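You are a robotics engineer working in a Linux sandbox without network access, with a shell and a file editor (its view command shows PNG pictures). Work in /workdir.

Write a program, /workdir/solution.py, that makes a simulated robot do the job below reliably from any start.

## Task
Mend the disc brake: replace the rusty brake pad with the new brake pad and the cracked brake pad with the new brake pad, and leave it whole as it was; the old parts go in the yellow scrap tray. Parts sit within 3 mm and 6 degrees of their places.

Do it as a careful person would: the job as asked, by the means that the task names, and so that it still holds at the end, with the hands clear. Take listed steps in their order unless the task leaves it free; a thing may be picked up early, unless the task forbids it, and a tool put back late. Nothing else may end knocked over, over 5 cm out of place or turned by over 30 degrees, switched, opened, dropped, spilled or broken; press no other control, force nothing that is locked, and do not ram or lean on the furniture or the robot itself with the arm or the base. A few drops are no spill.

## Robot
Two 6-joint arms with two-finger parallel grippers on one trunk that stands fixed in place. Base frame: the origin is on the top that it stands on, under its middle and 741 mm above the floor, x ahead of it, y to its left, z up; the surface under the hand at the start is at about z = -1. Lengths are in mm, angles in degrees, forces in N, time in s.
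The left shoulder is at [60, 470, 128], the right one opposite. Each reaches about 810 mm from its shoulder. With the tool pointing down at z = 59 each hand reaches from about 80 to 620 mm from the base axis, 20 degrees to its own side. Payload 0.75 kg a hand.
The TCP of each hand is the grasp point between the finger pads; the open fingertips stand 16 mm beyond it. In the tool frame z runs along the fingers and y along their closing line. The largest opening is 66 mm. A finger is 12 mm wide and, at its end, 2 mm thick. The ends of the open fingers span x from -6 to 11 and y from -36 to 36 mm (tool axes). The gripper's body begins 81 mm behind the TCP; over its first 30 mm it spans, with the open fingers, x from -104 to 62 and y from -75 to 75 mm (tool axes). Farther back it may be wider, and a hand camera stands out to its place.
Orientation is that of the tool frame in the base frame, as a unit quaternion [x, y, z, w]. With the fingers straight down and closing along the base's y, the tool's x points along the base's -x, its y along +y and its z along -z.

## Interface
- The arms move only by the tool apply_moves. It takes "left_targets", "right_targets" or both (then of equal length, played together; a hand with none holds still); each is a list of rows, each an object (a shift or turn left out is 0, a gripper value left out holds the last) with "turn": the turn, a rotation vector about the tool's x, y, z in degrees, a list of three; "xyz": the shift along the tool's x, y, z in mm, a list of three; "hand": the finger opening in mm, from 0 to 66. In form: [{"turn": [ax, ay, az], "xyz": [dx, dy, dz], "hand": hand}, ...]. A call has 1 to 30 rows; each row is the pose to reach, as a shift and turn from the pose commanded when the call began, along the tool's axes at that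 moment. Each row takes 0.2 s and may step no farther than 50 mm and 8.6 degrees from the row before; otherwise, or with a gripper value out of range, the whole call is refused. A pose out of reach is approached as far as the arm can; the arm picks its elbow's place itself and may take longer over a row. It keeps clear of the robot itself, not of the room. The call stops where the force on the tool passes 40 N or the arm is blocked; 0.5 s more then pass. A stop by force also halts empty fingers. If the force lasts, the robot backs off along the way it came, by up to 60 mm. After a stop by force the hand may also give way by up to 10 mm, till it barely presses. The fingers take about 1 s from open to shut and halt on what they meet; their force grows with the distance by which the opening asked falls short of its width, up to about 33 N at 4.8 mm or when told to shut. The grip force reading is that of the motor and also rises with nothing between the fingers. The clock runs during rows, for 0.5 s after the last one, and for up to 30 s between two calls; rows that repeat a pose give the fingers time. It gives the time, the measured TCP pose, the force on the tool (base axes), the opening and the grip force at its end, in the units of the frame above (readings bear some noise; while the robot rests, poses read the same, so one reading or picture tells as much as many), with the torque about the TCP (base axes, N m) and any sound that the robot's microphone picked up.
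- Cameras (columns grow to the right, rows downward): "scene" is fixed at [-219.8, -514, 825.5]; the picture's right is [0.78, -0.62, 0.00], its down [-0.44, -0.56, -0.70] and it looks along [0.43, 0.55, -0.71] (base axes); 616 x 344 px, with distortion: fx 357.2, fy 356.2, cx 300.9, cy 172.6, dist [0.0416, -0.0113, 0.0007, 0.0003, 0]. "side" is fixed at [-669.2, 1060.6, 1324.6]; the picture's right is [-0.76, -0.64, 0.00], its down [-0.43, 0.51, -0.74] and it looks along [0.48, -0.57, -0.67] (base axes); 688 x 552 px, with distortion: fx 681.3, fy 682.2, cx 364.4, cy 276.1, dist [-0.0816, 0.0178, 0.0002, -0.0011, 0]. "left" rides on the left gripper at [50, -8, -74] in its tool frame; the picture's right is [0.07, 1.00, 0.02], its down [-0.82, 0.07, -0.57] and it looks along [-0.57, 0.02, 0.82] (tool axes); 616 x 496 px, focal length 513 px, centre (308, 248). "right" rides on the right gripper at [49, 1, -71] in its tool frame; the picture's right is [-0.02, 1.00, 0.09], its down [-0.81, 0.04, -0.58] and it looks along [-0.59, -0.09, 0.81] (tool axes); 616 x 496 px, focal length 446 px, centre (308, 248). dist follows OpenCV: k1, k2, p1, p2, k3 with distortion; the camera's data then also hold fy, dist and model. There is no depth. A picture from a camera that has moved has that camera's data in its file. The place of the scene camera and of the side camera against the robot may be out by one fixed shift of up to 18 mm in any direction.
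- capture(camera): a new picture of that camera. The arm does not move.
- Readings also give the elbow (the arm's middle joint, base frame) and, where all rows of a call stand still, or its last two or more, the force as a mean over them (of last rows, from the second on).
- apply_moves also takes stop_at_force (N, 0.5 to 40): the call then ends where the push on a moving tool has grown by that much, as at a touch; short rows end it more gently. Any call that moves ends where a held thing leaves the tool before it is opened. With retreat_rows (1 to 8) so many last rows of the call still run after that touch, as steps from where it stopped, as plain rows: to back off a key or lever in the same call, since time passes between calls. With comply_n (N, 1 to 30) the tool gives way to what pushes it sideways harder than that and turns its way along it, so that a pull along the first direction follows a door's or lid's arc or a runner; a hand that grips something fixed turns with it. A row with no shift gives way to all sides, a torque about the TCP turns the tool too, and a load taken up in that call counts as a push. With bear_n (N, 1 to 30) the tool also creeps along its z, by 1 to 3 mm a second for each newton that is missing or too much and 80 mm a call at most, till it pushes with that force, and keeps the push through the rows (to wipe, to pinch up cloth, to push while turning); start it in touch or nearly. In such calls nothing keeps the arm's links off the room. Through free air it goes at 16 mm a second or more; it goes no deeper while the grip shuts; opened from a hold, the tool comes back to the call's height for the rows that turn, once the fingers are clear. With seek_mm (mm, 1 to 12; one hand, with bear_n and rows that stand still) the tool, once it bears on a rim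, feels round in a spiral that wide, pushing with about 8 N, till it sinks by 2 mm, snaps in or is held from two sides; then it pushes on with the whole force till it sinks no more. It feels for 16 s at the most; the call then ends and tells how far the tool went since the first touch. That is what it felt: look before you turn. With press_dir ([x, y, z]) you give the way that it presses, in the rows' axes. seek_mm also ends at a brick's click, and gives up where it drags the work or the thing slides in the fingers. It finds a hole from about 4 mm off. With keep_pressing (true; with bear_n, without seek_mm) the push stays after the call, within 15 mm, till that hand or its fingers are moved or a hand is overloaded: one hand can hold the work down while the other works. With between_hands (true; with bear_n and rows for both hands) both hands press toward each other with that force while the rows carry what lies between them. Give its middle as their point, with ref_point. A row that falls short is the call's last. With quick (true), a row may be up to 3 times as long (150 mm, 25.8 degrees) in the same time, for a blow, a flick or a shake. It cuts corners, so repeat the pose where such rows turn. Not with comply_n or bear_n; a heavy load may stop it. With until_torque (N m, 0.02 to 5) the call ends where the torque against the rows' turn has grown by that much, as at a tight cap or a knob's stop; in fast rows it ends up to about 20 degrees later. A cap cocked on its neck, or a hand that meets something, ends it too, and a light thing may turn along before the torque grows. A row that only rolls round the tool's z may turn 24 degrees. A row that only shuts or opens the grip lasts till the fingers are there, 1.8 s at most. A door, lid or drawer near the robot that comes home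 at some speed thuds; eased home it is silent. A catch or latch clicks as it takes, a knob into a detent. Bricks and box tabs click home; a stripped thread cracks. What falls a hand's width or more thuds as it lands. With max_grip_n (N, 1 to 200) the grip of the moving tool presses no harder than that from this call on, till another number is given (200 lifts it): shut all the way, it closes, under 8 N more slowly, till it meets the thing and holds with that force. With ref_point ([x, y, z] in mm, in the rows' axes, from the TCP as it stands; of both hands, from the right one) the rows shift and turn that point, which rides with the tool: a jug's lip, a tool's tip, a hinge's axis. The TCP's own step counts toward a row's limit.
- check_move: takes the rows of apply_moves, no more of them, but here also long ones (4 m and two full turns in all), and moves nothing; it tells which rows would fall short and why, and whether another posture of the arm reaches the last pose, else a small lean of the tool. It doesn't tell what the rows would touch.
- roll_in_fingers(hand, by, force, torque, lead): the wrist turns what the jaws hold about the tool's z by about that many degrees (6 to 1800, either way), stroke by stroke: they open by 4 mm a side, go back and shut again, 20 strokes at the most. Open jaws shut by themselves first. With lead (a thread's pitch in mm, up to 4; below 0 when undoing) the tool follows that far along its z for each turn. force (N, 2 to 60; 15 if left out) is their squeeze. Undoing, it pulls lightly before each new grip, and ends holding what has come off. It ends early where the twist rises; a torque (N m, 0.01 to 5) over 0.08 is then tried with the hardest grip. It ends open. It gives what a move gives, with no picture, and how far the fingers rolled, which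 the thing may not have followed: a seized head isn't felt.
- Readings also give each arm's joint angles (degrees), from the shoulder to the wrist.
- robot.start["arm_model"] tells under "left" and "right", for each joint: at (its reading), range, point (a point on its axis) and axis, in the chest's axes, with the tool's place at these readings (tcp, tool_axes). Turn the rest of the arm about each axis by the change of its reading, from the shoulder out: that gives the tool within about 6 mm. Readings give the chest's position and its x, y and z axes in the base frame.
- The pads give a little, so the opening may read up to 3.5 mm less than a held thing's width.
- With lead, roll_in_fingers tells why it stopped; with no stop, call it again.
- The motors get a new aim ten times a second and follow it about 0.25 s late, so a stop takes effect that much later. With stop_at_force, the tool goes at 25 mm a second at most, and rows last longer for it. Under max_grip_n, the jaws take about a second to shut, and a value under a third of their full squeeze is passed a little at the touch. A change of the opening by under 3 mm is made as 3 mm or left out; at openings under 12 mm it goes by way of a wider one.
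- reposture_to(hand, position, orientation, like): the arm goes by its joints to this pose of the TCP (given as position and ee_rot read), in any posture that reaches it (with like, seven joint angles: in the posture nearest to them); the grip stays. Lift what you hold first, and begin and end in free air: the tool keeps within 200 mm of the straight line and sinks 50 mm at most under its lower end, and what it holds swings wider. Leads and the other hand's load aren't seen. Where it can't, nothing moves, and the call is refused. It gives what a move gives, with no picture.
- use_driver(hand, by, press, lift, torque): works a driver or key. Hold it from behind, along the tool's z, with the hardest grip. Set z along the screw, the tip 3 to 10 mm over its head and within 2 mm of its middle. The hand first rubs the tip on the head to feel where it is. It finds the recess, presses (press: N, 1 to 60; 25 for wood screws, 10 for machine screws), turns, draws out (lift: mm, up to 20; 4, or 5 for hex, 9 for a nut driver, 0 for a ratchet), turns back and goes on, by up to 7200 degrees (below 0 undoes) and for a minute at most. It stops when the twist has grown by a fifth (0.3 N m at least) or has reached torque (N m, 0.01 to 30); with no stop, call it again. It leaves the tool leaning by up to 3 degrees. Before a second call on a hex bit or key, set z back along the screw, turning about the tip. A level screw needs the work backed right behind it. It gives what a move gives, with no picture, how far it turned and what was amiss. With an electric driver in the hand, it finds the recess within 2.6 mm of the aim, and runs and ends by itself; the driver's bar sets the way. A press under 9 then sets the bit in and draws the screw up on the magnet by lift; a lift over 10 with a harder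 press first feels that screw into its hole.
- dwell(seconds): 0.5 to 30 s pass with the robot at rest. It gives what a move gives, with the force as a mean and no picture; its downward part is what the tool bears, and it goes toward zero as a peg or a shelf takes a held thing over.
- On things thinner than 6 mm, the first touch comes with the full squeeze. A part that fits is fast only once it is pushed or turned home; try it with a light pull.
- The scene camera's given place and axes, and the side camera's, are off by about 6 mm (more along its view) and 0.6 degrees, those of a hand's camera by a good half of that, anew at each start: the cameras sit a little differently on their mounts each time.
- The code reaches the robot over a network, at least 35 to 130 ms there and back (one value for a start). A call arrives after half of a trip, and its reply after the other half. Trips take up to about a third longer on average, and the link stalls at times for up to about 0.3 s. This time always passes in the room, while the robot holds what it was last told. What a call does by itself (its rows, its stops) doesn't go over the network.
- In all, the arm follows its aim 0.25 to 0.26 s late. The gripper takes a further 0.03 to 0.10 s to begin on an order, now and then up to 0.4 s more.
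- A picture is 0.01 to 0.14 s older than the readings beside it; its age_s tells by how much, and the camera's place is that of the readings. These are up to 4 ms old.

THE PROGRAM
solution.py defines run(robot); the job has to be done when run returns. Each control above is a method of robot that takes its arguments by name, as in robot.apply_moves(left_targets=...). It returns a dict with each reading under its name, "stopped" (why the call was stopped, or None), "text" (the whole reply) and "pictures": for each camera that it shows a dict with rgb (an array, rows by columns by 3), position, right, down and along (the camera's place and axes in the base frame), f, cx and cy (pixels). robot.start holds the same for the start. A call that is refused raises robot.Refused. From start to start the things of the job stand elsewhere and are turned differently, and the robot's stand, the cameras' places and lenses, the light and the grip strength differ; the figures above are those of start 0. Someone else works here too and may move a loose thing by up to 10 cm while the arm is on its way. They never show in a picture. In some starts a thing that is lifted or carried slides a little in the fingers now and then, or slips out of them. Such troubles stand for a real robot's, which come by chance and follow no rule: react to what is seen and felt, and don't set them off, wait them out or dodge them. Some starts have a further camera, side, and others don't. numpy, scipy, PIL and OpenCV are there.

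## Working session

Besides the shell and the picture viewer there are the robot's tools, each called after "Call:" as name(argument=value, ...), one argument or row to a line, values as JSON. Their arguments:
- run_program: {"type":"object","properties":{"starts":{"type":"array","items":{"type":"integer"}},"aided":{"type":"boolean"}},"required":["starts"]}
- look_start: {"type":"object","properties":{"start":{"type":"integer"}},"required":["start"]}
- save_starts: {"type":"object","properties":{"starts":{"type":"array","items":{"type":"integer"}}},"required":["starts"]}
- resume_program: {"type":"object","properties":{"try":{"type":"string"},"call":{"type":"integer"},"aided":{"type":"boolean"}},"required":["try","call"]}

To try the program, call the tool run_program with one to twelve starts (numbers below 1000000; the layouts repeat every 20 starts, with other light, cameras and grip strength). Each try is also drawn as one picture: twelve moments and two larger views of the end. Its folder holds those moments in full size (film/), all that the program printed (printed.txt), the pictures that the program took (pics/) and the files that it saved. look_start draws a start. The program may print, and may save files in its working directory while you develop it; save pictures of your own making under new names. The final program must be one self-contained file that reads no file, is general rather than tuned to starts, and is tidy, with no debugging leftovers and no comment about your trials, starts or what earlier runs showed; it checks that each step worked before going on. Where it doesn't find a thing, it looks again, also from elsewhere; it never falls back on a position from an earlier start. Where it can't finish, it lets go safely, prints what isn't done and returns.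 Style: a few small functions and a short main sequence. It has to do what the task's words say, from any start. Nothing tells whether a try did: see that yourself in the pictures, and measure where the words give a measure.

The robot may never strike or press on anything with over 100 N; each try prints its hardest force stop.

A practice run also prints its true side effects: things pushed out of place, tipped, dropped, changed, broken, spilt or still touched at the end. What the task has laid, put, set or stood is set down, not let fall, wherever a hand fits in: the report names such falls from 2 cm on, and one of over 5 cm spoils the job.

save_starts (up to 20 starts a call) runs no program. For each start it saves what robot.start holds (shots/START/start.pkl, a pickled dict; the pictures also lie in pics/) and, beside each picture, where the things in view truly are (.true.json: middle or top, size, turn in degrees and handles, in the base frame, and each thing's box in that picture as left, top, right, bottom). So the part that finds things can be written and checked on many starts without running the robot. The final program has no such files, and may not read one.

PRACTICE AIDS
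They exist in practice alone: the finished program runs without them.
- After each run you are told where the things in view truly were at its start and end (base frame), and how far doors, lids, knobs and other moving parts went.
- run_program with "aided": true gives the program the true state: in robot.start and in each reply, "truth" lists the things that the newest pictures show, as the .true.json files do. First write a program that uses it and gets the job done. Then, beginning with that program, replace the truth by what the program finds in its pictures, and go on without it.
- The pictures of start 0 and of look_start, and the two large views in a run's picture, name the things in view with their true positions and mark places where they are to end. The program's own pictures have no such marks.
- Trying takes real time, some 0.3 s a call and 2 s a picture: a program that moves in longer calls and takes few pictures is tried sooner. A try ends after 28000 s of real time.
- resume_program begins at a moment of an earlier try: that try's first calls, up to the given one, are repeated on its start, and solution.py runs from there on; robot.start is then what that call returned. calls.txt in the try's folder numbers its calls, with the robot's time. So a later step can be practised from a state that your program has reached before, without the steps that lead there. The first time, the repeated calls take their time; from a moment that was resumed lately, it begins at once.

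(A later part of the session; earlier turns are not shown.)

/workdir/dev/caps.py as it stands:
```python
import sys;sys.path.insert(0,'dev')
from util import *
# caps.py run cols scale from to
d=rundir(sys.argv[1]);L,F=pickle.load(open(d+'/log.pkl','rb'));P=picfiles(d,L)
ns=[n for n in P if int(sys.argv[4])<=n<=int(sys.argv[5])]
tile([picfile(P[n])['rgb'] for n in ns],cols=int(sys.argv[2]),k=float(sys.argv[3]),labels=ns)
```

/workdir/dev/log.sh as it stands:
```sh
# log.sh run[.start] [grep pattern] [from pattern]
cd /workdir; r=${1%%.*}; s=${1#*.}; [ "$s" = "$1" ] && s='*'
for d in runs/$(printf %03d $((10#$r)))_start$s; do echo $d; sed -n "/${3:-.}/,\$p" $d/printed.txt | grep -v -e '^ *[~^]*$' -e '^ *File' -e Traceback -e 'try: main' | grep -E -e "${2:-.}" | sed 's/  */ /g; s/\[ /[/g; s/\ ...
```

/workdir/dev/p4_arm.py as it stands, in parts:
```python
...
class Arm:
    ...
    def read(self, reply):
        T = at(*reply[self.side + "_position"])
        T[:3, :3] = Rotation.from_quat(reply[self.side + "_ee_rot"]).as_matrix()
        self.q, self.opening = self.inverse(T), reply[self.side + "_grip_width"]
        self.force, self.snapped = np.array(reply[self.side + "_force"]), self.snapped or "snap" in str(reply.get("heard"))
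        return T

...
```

```bash
cd /workdir; cat > dev/drops.py <<'E'
import sys,glob,re,itertools
for d in sorted(glob.glob('/workdir/runs/%03d_start%s'%(int(sys.argv[1].split('.')[0]),(sys.argv[1].split('.')+['*'])[1]))):
    print(d[14:]);t=open(d+'/printed.txt').read()
    for m in re.finditer(r'call (\d+) == (.*?)\n(.*?)(?=  !! call \d+ ==|END)',t,re.S):
        name=m[2].split(' ',1)[1];ev=[]
        for l in m[3].split('\n'):
            if 'Setback' in l: ev.append(l[9:-1].replace('the '+name,'').replace(' was ','').strip())
            elif 'INJECTED' in l: ev.append('INJ'+re.sub(r'[ .]+',' ',l[l.index('['):]))
            elif l.startswith('grasp'): ev.append('g'+l[len(name)+7:].split()[1])
            elif 'Error' in l: ev.append(l)
            elif l.startswith('Trouble'): ev.append('FAILED')
            elif 'force' in l and '!!' in l: ev.append('FORCE@'+l.split()[2])
        print('  ',m[1],m[2],':','|'.join(k+('*%d'%n if n>1 else '') for k,n in ((k,len(list(g))) for k,g in itertools.groupby(ev))).replace('left the fingers','lost'))
E
python3 dev/drops.py 24
```

```text
024_start22
   29 park pad cover : g0|INJ[ 323 -251 276 ]|lost
   75 park pad pin : g0*2|INJ[136 -98 273 ]|lost
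   155 scrap rusty pad : g1|INJ[220 16 340 ]|lost|has moved|g0|missed|has moved*2|g2|missed|FAILED
   293 scrap cracked pad : g2|INJ[246 -39 328 ]|lost|FORCE@343|the left armstopped|FORCE@346|FORCE@347|the left armstopped|FORCE@350|FORCE@352|FORCE@353|FORCE@354|FORCE@356|the left armstopped|FORCE@358|FORCE@359|the left armstopped|FORCE@361|FORCE@362|the left armstopped|FAILED
   362 install new rear pad : g6|INJ[ 171 -322 241 ]|lost|g11|g8|lost|has moved|is out of reach|has moved*2|FAILED
   564 install new front pad : g9|INJ[ 113 -183 114 ]|lost|g25|lost|g10|lost|g22|g9|lost|g9|the left armstopped|is not seen in the hand|FAILED
   802 install pad pin : is out of reach*5|the left armstopped|FAILED
   865 install pad cover : the right arm does not reach*6|FAILED
024_start25
   29 park pad cover : g0|INJ[ 359 -285 280 ]|lost
   75 park pad pin : g0*2|INJ[ 173 -127 284 ]|lost
   165 scrap rusty pad : g3|INJ[256 -36 320 ]|lost|not found*5|FAILED
   309 scrap cracked pad : g4|INJ[277 8 323 ]|lost|has moved|g0|missed|has moved*2|g6|missed|FAILED
   445 install new rear pad : g1|INJ[ 191 -334 254 ]|lost|g11|g8
   584 install new front pad : g0|INJ[ 240 -367 233 ]|lost|g0
   680 install pad pin : g5|missed|is out of reach*5|FAILED
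   764 install pad cover : FORCE@775|the right armstopped|the right arm does not reach*3|g0|missed|has moved|FAILED
024_start28
   29 park pad cover : g0|INJ[ 348 -107 281 ]|lost
   81 park pad pin : g1|g0|INJ[ 255 -125 202 ]|lost
   157 scrap rusty pad : g1|INJ[283 224 323 ]|lost|has moved|FORCE@239|the left armstopped|FORCE@254|the left armstopped|FORCE@270|the left armstopped|FORCE@286|the left armstopped|FAILED
   286 scrap cracked pad : g0|INJ[321 124 325 ]|lost|g14|the scrap traynot found|lost|g6
   556 install new rear pad : g0|INJ[ 360 -236 201 ]|lost|g0|lost|g10|g6|g7
   771 install new front pad : g6|INJ[ 284 -238 257 ]|lost|has moved*3|g3|g6
   978 install pad pin : is out of reach|g2|INJ[90 9 63 ]|lost|g5|lost|is out of reach*3|FAILED
   1090 install pad cover : FORCE@1105|the right armstopped|has moved|is out of reach*4|FAILED
024_start31
   29 park pad cover : g0|INJ[ 342 -153 281 ]|lost|g0
   124 park pad pin : g0*2|INJ[202 -92 281 ]|lost
   207 scrap rusty pad : g1|INJ[287 -33 333 ]|lost|is out of reach*2|g4|missed|g18|missed|has moved|FAILED
   342 scrap cracked pad : g2|INJ[315 -27 331 ]|lost|has moved|g3|missed|g7|missed|has moved*2|FAILED
   479 install new rear pad : g1|INJ[ 232 -311 254 ]|lost|has moved|g1|missed|has moved*3|FAILED
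   585 install new front pad : g0|INJ[ 288 -326 125 ]|lost|g0|is not seen in the hand*5|FAILED
   914 install pad pin : g0|INJ[140 94 151 ]|lost|is out of reach*5|FAILED
   999 install pad cover : has moved|g0|INJ[ 430 -332 165 ]|lost|g0|does not go in*4|FAILED
```

```bash
cd /workdir; for s in 22 25; do bash dev/log.sh 24.$s 'recognise.*merit [1-9]|close |Setback|INJ|^grasp|END' | sed 's/recognise \[[^]]*\]//' | cut -c1-140; done | head -190
```

```text
runs/024_start22
grasp pad cover 0 0 5 off [1.8 -0.1 1.4 0.2 0.6 0.1] opening 44.7 45.3
 !! call 64 INJECTED pad cover [323 -251 276.]
Setback: the pad cover left the fingers.
grasp pad pin 0 0 5 off [-1.1 -0.2 -0.6 0.2 -0.2 -0] opening 15.4 16.3
grasp pad pin 0 0 5 off [-0.8 -1.3 1.4 0.3 -0.6 0.3] opening 7.0 6.9
 !! call 144 INJECTED pad pin [136 -98 273.]
Setback: the pad pin left the fingers.
grasp rusty pad 0 1 5 off [1.3 0.6 -1.1 -0.1 0.5 -0] opening 3.5 4.3
 !! call 190 INJECTED rusty pad [220 16 340.]
Setback: the rusty pad left the fingers.
202  share 0.63 543 fill 0.88 rusty pad 60 22 merit 106 [244.1 -19.9 132.3] [-0.6 0.1 0.8]
 close 0.0 0.002137665669089354 [240.9 -17.9 133.5]
Setback: the rusty pad has moved.
219  share 0.61 392 fill 0.76 rusty pad 60 22 merit 26 [193.7 -80.7 118] [-0.3 0.1 1]
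 close 0.0 0.41813898704358066 [192.3 -81 116.9]
grasp rusty pad 0 0 5 off [-2 -0 -0.6 0.1 -0.5 -0.1] opening 0.0 4.3
Setback: the rusty pad was missed.
248  share 0.64 557 fill 0.91 rusty pad 60 22 merit 115 [176.9 -42.2 191.9] [-0.3 0.4 0.9]
 close 0.0 0.014229698962813052 [176.4 -41.8 189.3]
Setback: the rusty pad has moved.
264  share 0.57 409 fill 0.79 rusty pad 60 22 merit 45 [181.9 -87.5 143.2] [-0.4 0.3 0.9]
 close 0.0 0.0 [180.6 -86.8 144.1]
Setback: the rusty pad has moved.
279  share 0.60 543 fill 0.89 rusty pad 60 22 merit 96 [175.9 -42.7 184.9] [-0.4 0.2 0.9]
 close 0.0 0.0 [184.4 -43 179.7]
grasp rusty pad 0 2 5 off [1.1 -1.3 1.4 0.2 -0.1 0.4] opening 0.0 4.3
Setback: the rusty pad was missed.
grasp cracked pad 0 2 5 off [0.3 -1.5 0.6 0.5 0 0.1] opening 3.5 4.3
 !! call 329 INJECTED cracked pad [246 -39 328.]
Setback: the cracked pad left the fingers.
341  share 0.57 364 fill 0.92 cracked pad 75 0 merit 59 [140.5 -152.2 43.4] [-0.1 -0 1]
Setback: the left arm was stopped.
Setback: the left arm was stopped.
Setback: the left arm was stopped.
Setback: the left arm was stopped.
Setback: the left arm was stopped.
366  share 0.63 382 fill 0.79 new rear pad 40 0 merit 59 [175.2 -345 41.3] [0.1 -0 1]
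 close 0.0 0.6620107667685146 [178.8 -350.7 48.1]
grasp new rear pad 0 6 5 off [0.7 0.4 1.2 -0.2 -0.3 0] opening 19.7 20.5
 !! call 387 INJECTED new rear pad [171 -322 241.]
Setback: the new rear pad left the fingers.
401  share 0.80 474 fill 0.91 new rear pad 40 0 merit 144 [232.6 -355.2 3.3] [1 0.1 -0.1]
 close 110.75852340772023 0.8296502083596414 [234.9 -355.1 7.9]
grasp new rear pad 0 11 5 off [-0 -0.8 0.7 0.2 -0.1 0.4] opening 51.3 51.8
436  share 0.81 648 fill 0.76 new rear pad 40 0 merit 207 [410.4 -412.9 4.3] [1 -0 0.]
 close 175.56906051152626 0.9704018048990116 [409.9 -412 3.7]
grasp new rear pad 0 8 1 off [-1.9 -0.5 -2.6 0.2 -0.3 -0.2] opening 19.7 20.5
Setback: the new rear pad left the fingers.
503  share 0.61 322 fill 0.83 new rear pad 75 0 merit 55 [192.8 -36.7 43.4] [-0.1 -0 1]
 close 0.0 0.0 [194.6 -36.9 38.8]
Setback: the new rear pad has moved.
524  share 0.74 213 fill 0.88 new rear pad 75 0 merit 38 [239.3 4.3 11.4] [-1 0.3 -0]
Setback: the new rear pad is out of reach.
535  share 0.57 268 fill 0.79 new rear pad 40 0 merit 38 [241.1 9.4 7] [-1 0.2 -0]
 close 0.0 0.7131461391193363 [238.6 0.4 6]
Setback: the new rear pad has moved.
561  share 0.62 269 fill 0.57 new rear pad 50 22 merit 16 [242.5 -24.1 72.8] [-0.7 -0.5 0.6]
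 close 0.0 0.3128470936690115 [243.7 -27.5 72.7]
Setback: the new rear pad has moved.
568  share 0.86 510 fill 0.98 new front pad 40 0 merit 249 [126.7 -215.4 2.9] [-1 0 0.]
 close 118.68272268740134 0.9649246372728554 [125.1 -217.6 1.4]
grasp new front pad 0 9 2 off [1 1.1 0 -0.2 0.2 -0.2] opening 19.7 20.5
 !! call 588 INJECTED new front pad [113 -183 114.]
Setback: the new front pad left the fingers.
600  share 0.89 529 fill 0.95 new front pad 40 0 merit 248 [133.1 -203.6 1] [-1 0.1 0.1]
 close 110.28411178764975 0.9617227937887405 [134.4 -207.2 4.4]
grasp new front pad 0 25 2 off [0.2 1.3 1.3 -0.4 -0.1 -0.3] opening 20.0 20.5
Setback: the new front pad left the fingers.
631  share 0.89 420 fill 0.97 new front pad 40 0 merit 191 [125.1 -159.2 5.8] [-1 -0.2 -0.2]
 close 146.65956067180198 0.9731443565379875 [124.5 -159.3 5]
grasp new front pad 0 10 5 off [-0 -1.1 0.4 0.4 0.1 -0.3] opening 51.3 51.8
Setback: the new front pad left the fingers.
663  share 0.78 550 fill 0.95 new front pad 40 0 merit 178 [126 -160.6 4.8] [-1 -0.2 0]
 close 74.97549932449411 0.9685013800941711 [126.4 -163.3 8.5]
grasp new front pad 0 22 5 off [2 -1.8 -0.1 0.8 0.9 0.2] opening 20.0 20.5
700  share 0.90 501 fill 0.94 new front pad 40 0 merit 253 [409.4 -413.1 6.9] [-1 -0 0.1]
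 close 35.740232519343216 0.9762857517711886 [408.1 -413 4.8]
grasp new front pad 0 9 1 off [0.9 -0.4 0.4 0.2 0.1 0.1] opening 19.7 20.5
Setback: the new front pad left the fingers.
730  share 0.77 508 fill 0.96 new front pad 40 0 merit 200 [410.9 -410.8 4.3] [-1 -0 -0.]
 close 170.8988466893378 0.9756890510421558 [409.6 -410.5 3.8]
grasp new front pad 0 9 -1 off [-0.8 2.4 0.8 -0.5 -0.2 -0] opening 19.7 20.5
Setback: the left arm was stopped.
Setback: the new front pad is not seen in the hand.
816  share 0.73 404 fill 0.79 pad pin 40 0 merit 98 [43.6 43.9 1.4] [-0 -0.6 0.8]
Setback: the pad pin is out of reach.
827  share 0.74 405 fill 0.81 pad pin 40 0 merit 106 [43.3 43.1 -1.8] [-0.1 -0.6 0.8]
Setback: the pad pin is out of reach.
838  share 0.73 405 fill 0.81 pad pin 40 0 merit 103 [43.2 43.3 -2.3] [-0.1 -0.6 0.8]
Setback: the pad pin is out of reach.
849  share 0.77 404 fill 0.82 pad pin 40 0 merit 115 [43.3 43.6 -2.9] [-0.1 -0.6 0.8]
Setback: the pad pin is out of reach.
860  share 0.77 404 fill 0.82 pad pin 40 0 merit 119 [43.2 43.1 -2.7] [-0.1 -0.6 0.8]
Setback: the pad pin is out of reach.
Setback: the left arm was stopped.
874  share 0.76 373 fill 0.85 pad cover 50 22 merit 110 [169.5 -422.7 40.8] [0 1 -0.2]
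Setback: the right arm does not reach.
892  share 0.76 417 fill 0.99 pad cover 50 22 merit 169 [142.9 -407.3 59] [0.1 1 0.2]
Setback: the right arm does not reach.
908  share 0.80 214 fill 0.99 pad cover 75 0 merit 54 [153.5 -464.1 21.2] [1 0 0.2]
Setback: the right arm does not reach.
921  share 0.76 386 fill 1.00 pad cover 40 0 merit 130 [163.1 -465.7 22.1] [1 0 0.1]
Setback: the right arm does not reach.
934  share 0.86 364 fill 1.00 pad cover 50 22 merit 190 [171 -492.3 66.1] [-0.1 1 0.2]
Setback: the right arm does not reach.
947  share 0.76 299 fill 0.98 pad cover 50 22 merit 61 [158 -478.7 47.4] [-0.3 1 -0.1]
Setback: the right arm does not reach.
END calls 950 time 1864.7 cpu 453
runs/024_start25
grasp pad cover 0 0 5 off [2.3 0.2 0.2 -0.2 0.3 0.1] opening 46.8 46.8
 !! call 64 INJECTED pad cover [359 -285 280.]
Setback: the pad cover left the fingers.
grasp pad pin 0 0 5 off [0.9 -0.3 -1 0.1 0.2 -0.2] opening 16.1 16.9
grasp pad pin 0 0 5 off [0 0.2 0.4 0.1 0.2 0.2] opening 7.1 7.1
 !! call 154 INJECTED pad pin [173 -127 284.]
Setback: the pad pin left the fingers.
grasp rusty pad 0 3 5 off [5.2 0.9 3.9 -0.3 0.7 -0.1] opening 3.7 4.5
 !! call 203 INJECTED rusty pad [256 -36 320.]
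Setback: the rusty pad left the fingers.
Setback: the rusty pad was not found.
Setback: the rusty pad was not found.
Setback: the rusty pad was not found.
Setback: the rusty pad was not found.
Setback: the rusty pad was not found.
grasp cracked pad 0 4 5 off [1.8 1.5 -0.4 -0.2 0.1 -0.2] opening 3.7 4.5
 !! call 344 INJECTED cracked pad [277 8 323.]
Setback: the cracked pad left the fingers.
356  share 0.59 415 fill 0.90 cracked pad 75 0 merit 63 [222.5 20.4 49.4] [0.1 -0 1]
 close 0.0 0.47333333333333333 [217.3 20 46.7]
Setback: the cracked pad has moved.
373  share 0.71 533 fill 0.53 cracked pad 75 0 merit 74 [218.3 128.5 44.8] [0.2 -0.1 1]
 close 0.0 0.1820020222446916 [221.8 129.3 43.1]
grasp cracked pad 0 0 5 off [-0.6 0.9 0.1 -0.2 -0 -0.2] opening 0.0 4.5
Setback: the cracked pad was missed.
400  share 0.67 307 fill 0.79 cracked pad 40 0 merit 55 [223.4 168.4 50] [0.3 0.1 1]
 close 0.0 0.6283542039355993 [219.5 166.4 50.5]
Setback: the cracked pad has moved.
415  share 0.63 293 fill 0.74 cracked pad 40 0 merit 41 [215.1 175.4 48.4] [-0.3 -0.1 1]
 close 0.0 0.9975284231339595 [214.7 175.7 48.2]
Setback: the cracked pad has moved.
429  share 0.72 388 fill 0.75 cracked pad 40 0 merit 87 [225.3 176.8 49.8] [0.3 0.1 1]
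 close 0.0 0.6309099018733274 [221.2 174.2 51.2]
grasp cracked pad 0 6 5 off [0.4 -0.5 0.7 -0.1 -0.2 0.6] opening 0.0 21.2
Setback: the cracked pad was missed.
448  share 0.87 449 fill 0.85 new rear pad 40 0 merit 173 [187.5 -357.7 53.6] [0 0 1.]
 close 0.0 0.9617629889083479 [188.1 -358.2 55.2]
grasp new rear pad 0 1 5 off [0.6 0.7 0.7 0.1 0 0.2] opening 3.7 4.5
 !! call 466 INJECTED new rear pad [191 -334 254.]
Setback: the new rear pad left the fingers.
478  share 0.83 537 fill 0.84 new rear pad 40 0 merit 163 [44.9 -237.9 4.1] [1 -0 0.]
 close 73.00486713294657 0.8478978030462553 [47.2 -241.4 7]
grasp new rear pad 0 11 5 off [0 -2.4 -0 0.6 0 0.9] opening 53.6 53.6
516  share 0.78 669 fill 0.72 new rear pad 40 0 merit 174 [381.3 -471.5 9.9] [1 0 0.]
 close 117.12363797411828 0.9652079696623127 [384.3 -471.1 5.4]
grasp new rear pad 0 8 5 off [-2.6 -0.3 -4.4 0.2 0.1 -0.2] opening 20.5 21.2
587  share 0.73 466 fill 0.90 new front pad 40 0 merit 123 [245.2 -365.6 52.9] [0 0 1.]
 close 0.0 0.9705509816339455 [245.3 -364.6 52.8]
grasp new front pad 0 0 5 off [-0.4 0.3 -0.5 0.2 -0.4 0.1] opening 3.7 4.5
 !! call 605 INJECTED new front pad [240 -367 233.]
Setback: the new front pad left the fingers.
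617  share 0.71 374 fill 0.79 new front pad 40 0 merit 87 [244.5 -346.5 43.8] [-0 -0.1 1]
 close 0.0 0.9775280898876404 [245.6 -350.3 47]
grasp new front pad 0 0 5 off [2.5 -0.3 -0 -0 0 0.6] opening 4.3 4.5
683  share 0.63 415 fill 0.82 pad pin 40 0 merit 77 [177.3 -114.3 10.1] [0 -0.5 0.9]
 close 66.50087999439775 0.9381541389153187 [176.7 -115.4 11]
grasp pad pin 2 5 -6 off [0 5.4 -4.4 -1 -0.2 1.7] opening 0.6 16.1
Setback: the pad pin was missed.
720  share 0.74 414 fill 0.78 pad pin 40 0 merit 82 [178.1 -94.9 5.9] [0 -0.2 1]
Setback: the pad pin is out of reach.
731  share 0.69 416 fill 0.76 pad pin 40 0 merit 73 [177.8 -94.8 6.8] [0 -0.2 1]
Setback: the pad pin is out of reach.
742  share 0.70 416 fill 0.77 pad pin 40 0 merit 76 [178.1 -94.9 6.3] [0 -0.3 1]
Setback: the pad pin is out of reach.
753  share 0.68 415 fill 0.77 pad pin 40 0 merit 74 [178.1 -94.7 5.5] [-0 -0.3 1]
Setback: the pad pin is out of reach.
764  share 0.62 416 fill 0.74 pad pin 40 0 merit 65 [177.8 -95.2 6.9] [0 -0.3 1]
Setback: the pad pin is out of reach.
771  share 0.83 233 fill 0.98 pad cover 75 0 merit 87 [156.2 -427.2 33.5] [-0 1 0.2]
Setback: the right arm was stopped.
789  share 0.87 390 fill 0.46 pad cover 75 0 merit 62 [185.9 -355.2 35.5] [0.9 -0.3 -0.2]
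Setback: the right arm does not reach.
802  share 0.89 213 fill 0.99 pad cover 75 0 merit 75 [156.7 -427.8 31.7] [1 0.2 0.1]
Setback: the right arm does not reach.
815  share 0.77 371 fill 0.54 pad cover 50 22 merit 73 [197.2 -442.3 49.5] [-0.2 0.9 -0.3]
Setback: the right arm does not reach.
grasp pad cover 0 0 5 off [-0.2 0.4 1.5 -0.2 -0.1 -0] opening 0.0 46.8
Setback: the pad cover was missed.
856  share 0.78 425 fill 0.46 pad cover 40 0 merit 78 [195.6 -70.5 38.2] [-0 1 0.]
 close 0.0 0.4956326987681971 [194.8 -75.1 38.4]
```

```bash
cd /workdir; cat dev/calls.py; python3 dev/calls.py 24.22 440 492 | cut -c1-170; python3 dev/caps.py 24.22 4 .6 398 492
```

```text
import sys;sys.path.insert(0,'dev')
from util import *
d=rundir(sys.argv[1]);L,F=pickle.load(open(d+'/log.pkl','rb'))
for e in L:
    if int(sys.argv[2])<=e['n']<=int(sys.argv[3]):
        if e['name']!='apply_moves': print(e['n'],e['name'],e['kw']);continue
        k=list(e['kw'])[0];s=k.split('_')[0];r=e['r']
        print(e['n'],s,len(e['kw'][k]),r[s+'_position'],'F',r[s+'_force'],r[s+'_grip_width'],[round(x) for i,x in enumerate(r[s+'_joint angles']) if i!=2],' '.join(l for l in e['text'].split('\n') if not l.startswith(('left','right','chest','time','stops so')))[:300])
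440 capture {'camera': 'right'}
441 right 1 [439.4, -403.5, 45.0] F [-4.6, -2.5, 0.9] 40.0 [17, 36, 80, -13, 99, 169] 
442 right 2 [441.7, -403.2, 37.2] F [-0.3, 0.8, 0.8] 40.0 [17, 37, 80, -13, 98, 169] 
443 right 2 [440.5, -403.7, 29.4] F [0.7, 0.2, 1.2] 40.0 [17, 38, 80, -13, 97, 169] 
444 right 2 [439.9, -404.4, 21.5] F [-0.5, -0.5, 1.6] 40.0 [17, 39, 80, -13, 96, 169] 
445 right 1 [440.2, -404.5, 21.2] F [0.9, -0.1, 0.8] 40.0 [17, 39, 80, -13, 96, 169] 
446 right 1 [440.6, -403.2, 20.0] F [3.3, 0.6, -0.2] 40.0 [17, 39, 80, -13, 96, 169] 
447 right 1 [439.5, -404.6, 19.5] F [4.1, 1.0, -1.2] 40.0 [17, 39, 81, -13, 96, 169] 
448 right 1 [440.2, -404.7, 21.2] F [-1.8, -1.0, -1.0] 40.0 [17, 39, 80, -13, 96, 169] 
449 right 2 [440.0, -404.0, 17.8] F [3.0, 1.7, 9.5] 40.0 [17, 39, 80, -13, 96, 169] 
450 right 2 [440.1, -404.0, 17.9] F [0.7, 0.1, 9.2] 40.0 [17, 39, 80, -13, 96, 169] 
451 right 2 [440.0, -404.0, 17.8] F [3.6, 1.1, 11.5] 40.0 [17, 39, 81, -13, 96, 169] 
452 right 2 [440.0, -404.0, 17.8] F [-0.6, 1.3, 12.6] 40.0 [17, 39, 81, -13, 96, 169] 
453 right 1 [440.1, -404.0, 17.8] F [-1.7, 0.7, 2.7] 40.0 [17, 39, 81, -13, 96, 169] 
454 right 5 [440.0, -403.8, 17.9] F [-1.1, 0.0, 0.9] 19.7 [17, 39, 81, -13, 96, 169] 
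455 right 3 [438.0, -403.8, 41.0] F [0.2, -0.2, -3.9] 19.7 [17, 37, 80, -13, 99, 169] 
456 right 20 [440.1, -399.9, 199.9] F [-0.5, -0.6, -3.0] 19.7 [26, 20, 78, -32, 108, 83] 
457 right 20 [372.5, -296.2, 239.6] F [3.6, 3.4, -0.1] 19.7 [51, 7, 91, -42, 102, 19] 
458 right 20 [275.8, -147.7, 240.8] F [0.1, -3.9, -1.8] 19.7 [80, 10, 92, -53, 97, -46] 
459 right 6 [239.1, -96.2, 240.3] F [0.1, -5.1, -2.9] 19.7 [88, 13, 90, -58, 95, -71] 
460 right 1 [238.4, -95.3, 240.5] F [2.0, 0.0, -4.2] 19.7 [89, 13, 90, -58, 95, -71] 
461 right 1 [237.0, -94.6, 242.0] F [0.7, -0.6, -2.6] 19.7 [89, 13, 89, -58, 95, -71] 
462 right 1 [236.7, -92.7, 243.2] F [1.7, -0.2, -3.0] 19.7 [89, 13, 89, -58, 95, -71] 
463 left 13 [289.4, 26.4, 232.7] F [4.5, -4.3, 1.4] 65.5 [46, 13, 86, 51, 67, -81] 
464 capture {'camera': 'left'}
465 left 18 [153.1, 25.9, 225.6] F [1.1, -4.4, 0.8] 65.5 [84, -8, 112, -24, 32, 40] 
466 left 1 [164.0, 27.9, 222.6] F [0.1, 4.2, -2.8] 65.5 [82, -7, 111, -23, 33, 40] 
467 capture {'camera': 'left'}
468 right 2 [242.6, -98.1, 237.8] F [-0.8, 1.6, 11.0] 19.7 [86, 11, 89, -52, 92, -72] 
469 right 2 [242.8, -97.2, 238.0] F [-1.9, -3.2, 15.6] 19.7 [86, 11, 89, -52, 91, -72] 
470 right 2 [243.1, -95.9, 237.6] F [-2.4, -0.5, 20.8] 19.7 [86, 11, 89, -52, 91, -72] 
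471 right 2 [243.0, -95.8, 234.3] F [-0.7, 0.4, 20.1] 19.7 [86, 11, 89, -52, 91, -72] 
472 right 2 [242.2, -94.9, 230.2] F [-0.9, -0.5, 19.2] 19.7 [86, 12, 89, -52, 91, -72] 
473 right 1 [241.7, -95.5, 228.6] F [-1.3, 2.4, 19.0] 19.7 [86, 12, 90, -51, 91, -72] 
474 right 1 [240.1, -94.9, 227.2] F [-1.2, -3.7, 15.3] 19.7 [86, 12, 89, -51, 91, -72] 
475 right 1 [239.4, -96.1, 227.3] F [1.4, 3.5, 13.2] 19.7 [86, 11, 90, -50, 91, -72] 
476 right 1 [239.2, -94.8, 226.9] F [0.0, -3.1, 14.1] 19.4 [86, 12, 88, -50, 92, -72] 
477 right 1 [238.9, -96.0, 226.7] F [-0.8, 3.6, 14.2] 19.4 [86, 12, 90, -50, 91, -72] 
478 left 18 [291.3, 30.6, 228.9] F [-0.5, -0.7, 2.0] 65.5 [45, 13, 87, 51, 68, -81] 
479 capture {'camera': 'left'}
480 left 18 [155.6, 27.1, 221.6] F [0.8, -4.6, 1.8] 65.5 [83, -7, 112, -24, 32, 40] 
481 capture {'camera': 'left'}
482 right 2 [241.1, -96.5, 225.7] F [-1.4, -3.4, 15.5] 19.7 [82, 10, 87, -40, 89, -78] 
483 right 2 [240.6, -95.8, 217.1] F [0.0, 1.3, 21.3] 19.7 [82, 11, 87, -40, 89, -77] 
484 right 1 [240.1, -98.1, 215.8] F [-1.6, -0.6, 20.1] 19.7 [82, 10, 88, -40, 88, -77] 
485 left 18 [292.2, 30.6, 230.3] F [0.2, -1.5, 1.9] 65.5 [45, 13, 87, 52, 68, -81] 
486 capture {'camera': 'left'}
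487 left 18 [156.2, 28.1, 221.2] F [0.6, -4.9, 0.6] 65.5 [83, -7, 112, -24, 33, 40] 
488 capture {'camera': 'left'}
489 right 2 [235.5, -95.4, 194.1] F [-0.4, 0.5, 1.4] 0.0 [78, 13, 84, -27, 90, -84] stopped in row 2 (right hand): the held thing left the tool; the commanded pose is now
490 left 11 [215.3, 273.4, 329.3] F [0.9, -2.9, 4.3] 65.5 [49, -24, 95, 4, 99, 2] 
491 right 5 [230.8, -93.2, 187.9] F [-0.5, 1.3, 0.5] 20.0 [78, 13, 84, -25, 89, -84] heard: thud
492 right 5 [214.7, -86.0, 224.1] F [-0.4, -5.1, -2.7] 20.0 [79, 14, 76, -24, 98, -86] 
```

View /workdir/pics/a.png

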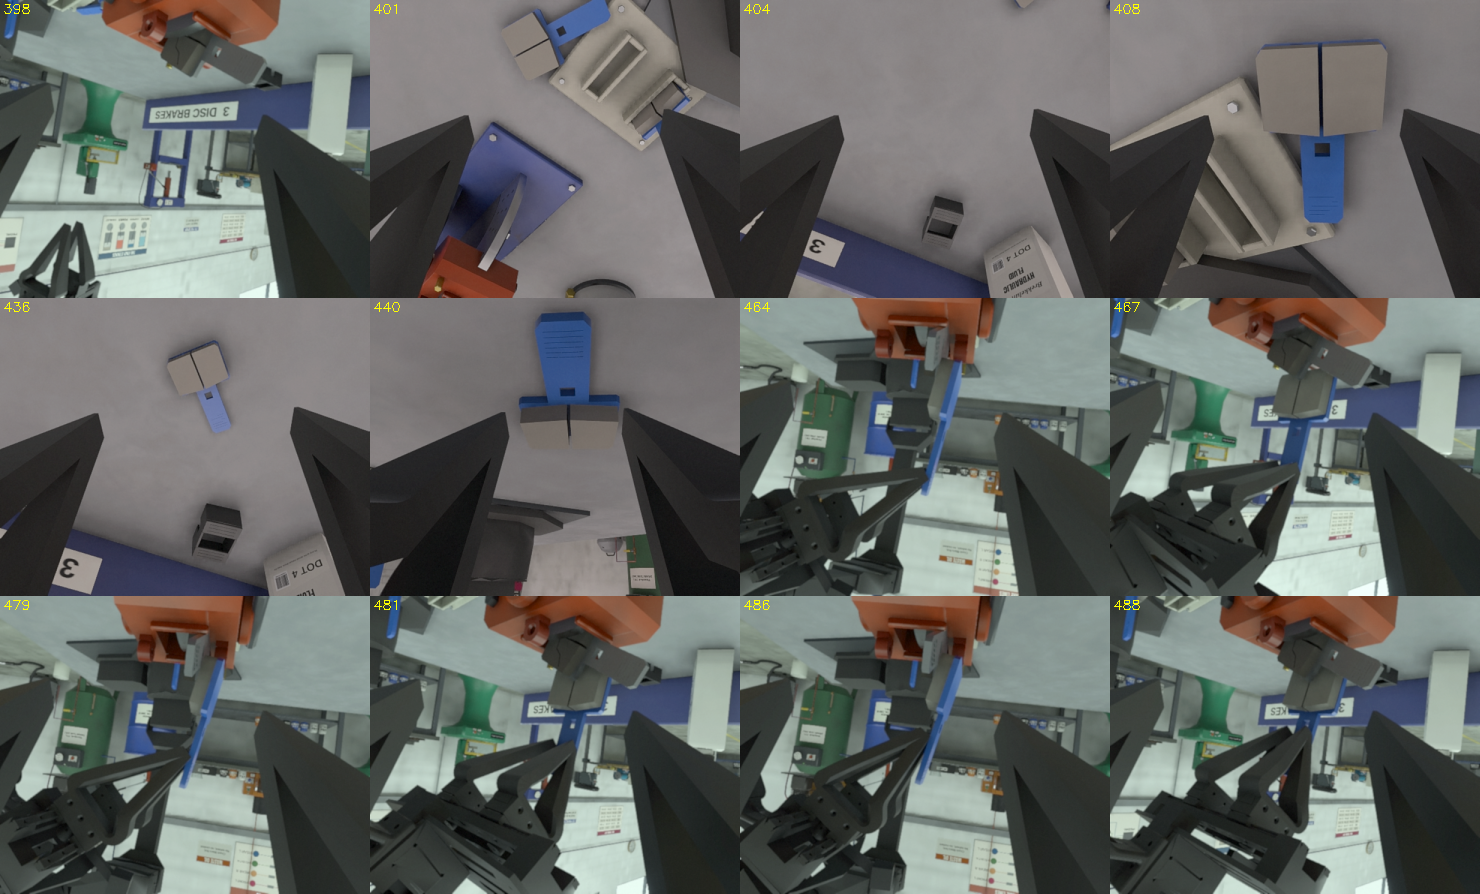

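```bash
cd /workdir; python3 dev/calls.py 24.22 612 621 | cut -c1-170; echo; python3 dev/calls.py 24.22 644 654 | cut -c1-170; echo; python3 dev/calls.py 24.22 710 721 | cut -c1-170; bash dev/log.sh 24.28 'recognise.*merit [1-9]|close |Setback|INJ|^grasp|END' 'install new rear'| sed 's/recognise \[[^]]*\]//' | cut -c1-140 | head -50
```

```text
612 right 1 [140.7, -212.6, 27.8] F [-1.3, 1.1, 1.9] 40.3 [76, -3, 136, -6, 46, 172] 
613 right 1 [140.4, -213.1, 26.7] F [-0.4, -1.4, 1.6] 40.3 [76, -3, 136, -6, 46, 172] 
614 right 2 [140.3, -213.1, 22.7] F [1.0, 0.5, 1.4] 40.3 [76, -2, 136, -6, 45, 172] 
615 right 2 [140.2, -213.5, 19.2] F [0.3, 1.2, 3.7] 40.3 [76, -2, 136, -6, 44, 172] 
616 right 1 [140.2, -213.5, 19.2] F [0.2, 0.4, 1.5] 40.3 [76, -2, 136, -6, 44, 172] 
617 right 5 [141.0, -213.3, 19.2] F [0.9, -0.3, 0.6] 20.0 [76, -2, 136, -6, 44, 172] 
618 right 3 [142.2, -214.2, 47.7] F [-0.5, -0.8, -3.2] 20.0 [76, -6, 134, -6, 51, 172] 
619 right 20 [144.7, -214.0, 136.6] F [-0.5, 0.1, -0.2] 0.0 [76, -14, 123, -6, 70, 153] stopped in row 5 (right hand): the held thing left the tool; the commanded pose is
620 left 1 [214.2, 269.4, 329.5] F [-1.2, 2.8, -2.9] 65.5 [49, -24, 95, 4, 98, 2] 
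621 right 5 [144.4, -215.0, 136.5] F [0.8, -0.6, -0.4] 20.0 [76, -14, 123, -6, 71, 153] 

644 right 1 [142.3, -177.3, 30.2] F [-1.1, -1.8, 0.5] 65.2 [88, 5, 128, -26, 53, -26] 
645 right 1 [142.6, -178.7, 28.8] F [0.3, -3.1, 1.0] 65.2 [88, 6, 128, -26, 54, -26] 
646 right 1 [142.6, -178.5, 28.6] F [0.1, 3.2, -1.9] 65.2 [88, 6, 128, -26, 54, -26] 
647 right 2 [141.5, -178.4, 24.6] F [0.1, 0.1, 2.1] 65.2 [88, 6, 128, -26, 52, -26] 
648 right 2 [141.3, -177.9, 21.9] F [-1.2, -0.8, 1.0] 65.2 [88, 6, 128, -26, 52, -26] 
649 right 1 [141.8, -177.6, 21.9] F [-0.1, 0.5, -1.4] 65.2 [88, 6, 128, -26, 52, -26] 
650 right 5 [142.5, -177.3, 22.0] F [-0.2, -0.5, -0.1] 51.3 [88, 6, 128, -26, 52, -26] 
651 right 4 [144.1, -175.6, 52.3] F [-0.1, 0.1, -4.3] 51.3 [88, 2, 126, -25, 57, -29] 
652 right 18 [146.2, -178.9, 188.1] F [0.6, 2.1, 1.1] 0.0 [85, -6, 107, -18, 87, -19] stopped in row 5 (right hand): the held thing left the tool; the commanded pose is n
653 left 1 [215.0, 269.3, 327.9] F [-1.3, 2.0, -4.0] 65.5 [50, -24, 95, 3, 98, 3] 
654 right 5 [146.0, -178.6, 187.9] F [1.0, 2.7, 1.0] 20.0 [85, -6, 107, -18, 87, -19] 

710 right 1 [441.0, -403.4, 32.2] F [4.1, 2.2, -0.2] 40.0 [17, 38, 80, -13, 98, 170] 
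711 right 1 [441.1, -403.4, 32.1] F [3.8, 1.8, -0.9] 40.0 [17, 38, 80, -13, 98, 170] 
712 right 1 [439.8, -404.6, 30.6] F [5.5, 1.7, -1.2] 40.0 [16, 38, 80, -13, 97, 170] 
713 right 1 [439.3, -405.5, 30.4] F [5.7, 1.7, -2.2] 40.0 [16, 38, 80, -13, 97, 170] 
714 right 2 [439.1, -405.3, 24.3] F [1.0, -0.1, 0.4] 40.0 [16, 38, 81, -13, 96, 170] 
715 right 1 [438.9, -405.1, 23.9] F [-4.2, -2.1, -0.7] 40.0 [16, 38, 81, -13, 96, 170] 
716 right 5 [438.9, -404.9, 23.9] F [-4.9, -1.2, 0.5] 19.7 [16, 38, 81, -13, 96, 170] 
717 right 3 [437.7, -404.5, 50.2] F [1.4, 0.9, 0.2] 0.0 [16, 36, 80, -13, 100, 170] stopped in row 3 (right hand): the held thing left the tool; the commanded pose is now
718 left 1 [212.6, 266.7, 328.7] F [-2.2, 1.6, -4.5] 65.5 [50, -24, 95, 4, 98, 3] 
719 right 5 [438.2, -405.9, 50.8] F [-1.9, -0.5, -0.8] 20.0 [16, 36, 79, -13, 100, 170] 
720 right 5 [456.7, -396.8, 98.5] F [-5.4, -2.9, -0.7] 20.0 [17, 36, 69, -14, 110, 169] 
721 right 20 [454.6, -396.0, 315.0] F [1.5, 1.8, 0.2] 20.0 [18, 19, 48, -16, 122, 77] 
runs/024_start28
559  share 0.90 416 fill 0.97 new rear pad 40 0 merit 205 [362.2 -222.5 51.3] [0 -0 1.]
 close 0.0 0.8310967972803722 [361 -223.8 53.2]
grasp new rear pad 0 0 5 off [-0.9 0.8 0.2 -0.1 -0.1 0.2] opening 3.8 4.6
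 !! call 581 INJECTED new rear pad [360 -236 201.]
Setback: the new rear pad left the fingers.
594  share 0.91 479 fill 0.97 new rear pad 40 0 merit 199 [364.7 -238.4 69.1] [0 0 1.]
 close 0.0 0.9213759213759214 [365 -238.6 70.5]
grasp new rear pad 0 0 5 off [-0.3 2.1 3 -0.7 -0.1 0] opening 3.8 4.6
Setback: the new rear pad left the fingers.
624  share 0.87 557 fill 0.97 new rear pad 40 0 merit 243 [436.1 -223.5 3.1] [-1 0 -0.2]
 close 169.47539673224864 0.9707174008844044 [436.6 -224.1 3.8]
grasp new rear pad 0 10 5 off [-1.2 0.3 0.6 -0.1 -0.3 0] opening 55.5 55.6
659  share 0.86 509 fill 0.94 new rear pad 40 0 merit 238 [409.6 -427.8 7] [-1 -0 0.1]
 close 101.05223490331883 0.9598180439727066 [409.9 -427.6 2.8]
grasp new rear pad 0 6 5 off [0.6 0.8 -0.7 0.1 0.2 -0.1] opening 21.3 22.0
690  share 0.87 421 fill 0.92 new rear pad 40 0 merit 176 [426.6 -518.6 44.5] [-0 0 1.]
 close 0.0 0.9476122594440485 [426.8 -518.3 45.2]
grasp new rear pad 0 7 5 off [2 3.4 2.9 -0.6 -0.2 0.4] opening 21.3 22.0
774  share 0.89 413 fill 0.95 new front pad 40 0 merit 187 [301.8 -231.1 51.7] [0 -0 1.]
 close 0.0 0.9411359724612737 [301.5 -232 53.5]
grasp new front pad 0 6 5 off [-1.3 -1.1 0.6 0.3 -0.3 -0] opening 21.3 22.0
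 !! call 796 INJECTED new front pad [284 -238 257.]
Setback: the new front pad left the fingers.
809  share 0.66 400 fill 0.73 new front pad 40 0 merit 66 [303.9 -192.9 48.5] [-0.2 0 1]
 close 0.0 0.006055499973671739 [306.9 -192 45.9]
Setback: the new front pad has moved.
827  share 0.56 459 fill 0.58 new front pad 75 0 merit 21 [360.5 -137.7 46.1] [-0.5 0.1 0.9]
 close 0.0 0.0 [355.8 -138.1 51.8]
Setback: the new front pad has moved.
846  share 0.66 222 fill 0.77 new front pad 40 0 merit 34 [301.6 -206.7 44.9] [0.1 -0.1 1]
 close 0.0 0.7800265286038253 [300.7 -209.2 55.8]
Setback: the new front pad has moved.
863  share 0.63 642 fill 0.66 new front pad 75 0 merit 55 [293.1 -222.6 52.2] [-0.1 0.3 1]
 close 53.39869670364042 0.9787664307381193 [292.1 -220.6 56.5]
grasp new front pad 0 3 5 off [0.5 1.1 -0 -0.3 0.4 -0.6] opening 4.4 4.6
896  share 0.89 419 fill 0.83 new front pad 40 0 merit 150 [417.5 -420.7 44.3] [-0 0 1.]
 close 0.0 0.9671459285138403 [416.7 -421.2 45.2]
grasp new front pad 0 6 5 off [0.8 -1 -0.2 0.2 0 -0.3] opening 21.3 22.0
983  share 0.69 199 fill 0.56 pad pin 60 22 merit 21 [288.9 90.6 139.7] [-0.6 -0.1 0.8]
Setback: the pad pin is out of reach.
998  share 0.70 333 fill 0.83 pad pin 40 0 merit 67 [57.9 -17.5 2.9] [-0.1 -0.5 0.9]
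 close 23.41848884087949 0.9216247139588101 [57.9 -17.3 0.7]
grasp pad pin 0 2 5 off [-2.5 1.4 -2.5 -0.4 -0.6 -0.2] opening 15.6 16.7
 !! call 1024 INJECTED pad pin [90 9 63.]
Setback: the pad pin left the fingers.
1037  share 0.74 441 fill 0.83 pad pin 40 0 merit 111 [58 -20.8 -4.7] [-0.2 -0.2 0.9]
 close 35.239831609788574 0.9062292909211398 [58 -23.1 0.7]
grasp pad pin 2 5 4 off [0.4 -0.8 -1.1 0.1 0.1 0.1] opening 15.6 16.7
Setback: the pad pin left the fingers.
```

```bash
cd /workdir; python3 dev/calls.py 24.22 340 352 | cut -c1-420; echo; python3 dev/calls.py 24.28 236 241 | cut -c1-420;  echo; python3 dev/calls.py 24.28 1103 1107 | cut -c1-420; python3 dev/calls.py 24.25 773 776 | cut -c1-420;  bash dev/log.sh 24.28 'recognise.*merit [1-9]' 'scrap rusty'| sed 's/recognise \[[^]]*\]//' | cut -c1-140 | head -8
```

```text
340 left 13 [195.7, 63.2, 324.2] F [-2.4, 7.2, -4.9] 65.5 [70, 21, 42, 4, 117, 2] 
341 capture {'camera': 'left'}
342 left 20 [131.0, -150.5, 193.2] F [-0.2, -2.7, 1.6] 39.4 [96, 47, 36, -45, 80, -67] 
343 left 6 [139.2, -149.4, 175.4] F [0.0, 1.0, 1.9] 39.4 [96, 51, 33, -47, 83, -73] the left forearm leant on something, up to 7 N
344 right 1 [227.1, -291.5, 324.6] F [1.9, 0.5, 0.9] 65.5 [51, -24, 95, -5, 101, 2] 
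345 left 5 [136.5, -150.9, 178.5] F [0.1, -2.5, 0.8] 59.4 [96, 51, 32, -47, 83, -74] 
346 left 4 [132.7, -146.1, 186.6] F [0.7, -9.4, -0.1] 59.4 [97, 50, 32, -46, 84, -75] the left forearm leant on something, up to 6 N
347 left 4 [132.3, -144.6, 188.7] F [-0.9, -12.8, 2.1] 59.4 [97, 49, 34, -46, 84, -74] the left forearm leant on something, up to 6 N
348 right 1 [227.1, -291.5, 324.6] F [1.1, 0.5, 1.3] 65.5 [51, -24, 95, -5, 101, 2] 
349 left 5 [127.3, -143.6, 196.6] F [0.6, -3.7, -1.3] 65.5 [97, 48, 34, -46, 84, -74] 
350 left 4 [119.0, -136.6, 219.6] F [0.8, 0.7, -3.2] 65.5 [98, 46, 33, -46, 86, -75] the left forearm leant on something, up to 10 N
351 left 2 [116.6, -135.7, 226.8] F [1.4, 1.0, -2.8] 65.5 [98, 45, 32, -45, 86, -75] the left forearm leant on something, up to 4 N
352 left 2 [116.0, -135.5, 228.2] F [0.0, -11.3, 1.5] 65.5 [98, 45, 33, -45, 86, -75] 

236 left 1 [215.5, 579.9, 213.9] F [0.5, -0.7, 2.9] 65.7 [-34, -32, 122, -1, 90, -84] 
237 capture {'camera': 'left'}
238 left 20 [149.7, 554.1, 142.7] F [0.2, 1.3, 2.1] 39.7 [-65, -31, 139, 13, 93, -15] 
239 left 14 [150.1, 551.7, 107.8] F [1.2, 0.5, 1.7] 39.7 [-71, -25, 144, 17, 87, 1] 
240 right 1 [220.9, -276.1, 330.8] F [0.8, 1.8, 0.3] 65.4 [50, -25, 95, 1, 97, -1] 
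241 left 5 [149.4, 552.6, 106.8] F [-1.2, -2.5, -0.5] 59.7 [-71, -25, 144, 17, 87, 2] 

1103 capture {'camera': 'right'}
1104 right 20 [409.2, -10.1, 138.2] F [-4.2, -13.4, 19.9] 52.8 [41, 27, 84, 55, 48, 82] 
1105 right 1 [409.7, -12.0, 136.6] F [-2.0, -2.0, 2.4] 51.9 [40, 26, 86, 59, 47, 82] stopped in row 1 (right hand): the force on the tool passed its limit at 49 N (the readings are from after the stop); the commanded pose is now the measured one
1106 left 1 [224.2, 280.3, 326.7] F [0.7, -0.2, 2.5] 65.5 [50, -24, 96, -1, 98, 1] 
1107 right 5 [414.7, -13.3, 138.4] F [0.7, -2.0, -0.8] 65.4 [40, 26, 85, 57, 46, 82] 
773 right 4 [304.4, -428.7, 323.3] F [2.9, 0.3, 2.9] 66.0 [10, -12, 86, 0, 117, -2] 
774 capture {'camera': 'right'}
775 right 12 [150.1, -429.8, 102.1] F [1.2, -0.5, 1.1] 66.0 [29, -38, 148, -2, 83, -13] 
776 right 1 [150.5, -430.0, 101.7] F [0.5, -0.3, 1.5] 66.0 [29, -37, 148, -3, 83, -14] 
runs/024_start28
217  share 0.87 434 fill 0.96 rusty pad 50 22 merit 147 [185.1 501.9 43.1] [-0.6 0 0.8]
237  share 0.92 457 fill 0.97 rusty pad 40 0 merit 226 [181.5 518.5 0.8] [-1 0 -0.1]
252  share 0.90 467 fill 0.96 rusty pad 40 0 merit 228 [181.8 518.2 0.8] [-1 0 -0.1]
268  share 0.91 477 fill 0.97 rusty pad 40 0 merit 230 [182 518.4 0.7] [-1 0 -0.1]
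284  share 0.90 477 fill 0.97 rusty pad 40 0 merit 231 [182.3 518.4 1.5] [-1 0 -0.1]
339  share 0.77 296 fill 0.96 cracked pad 75 0 merit 82 [435.9 15.8 3.3] [-1 0.1 -0.2]
521  share 0.83 503 fill 0.97 cracked pad 40 0 merit 159 [252 237.4 22.3] [-0.9 0.1 0.4]
```

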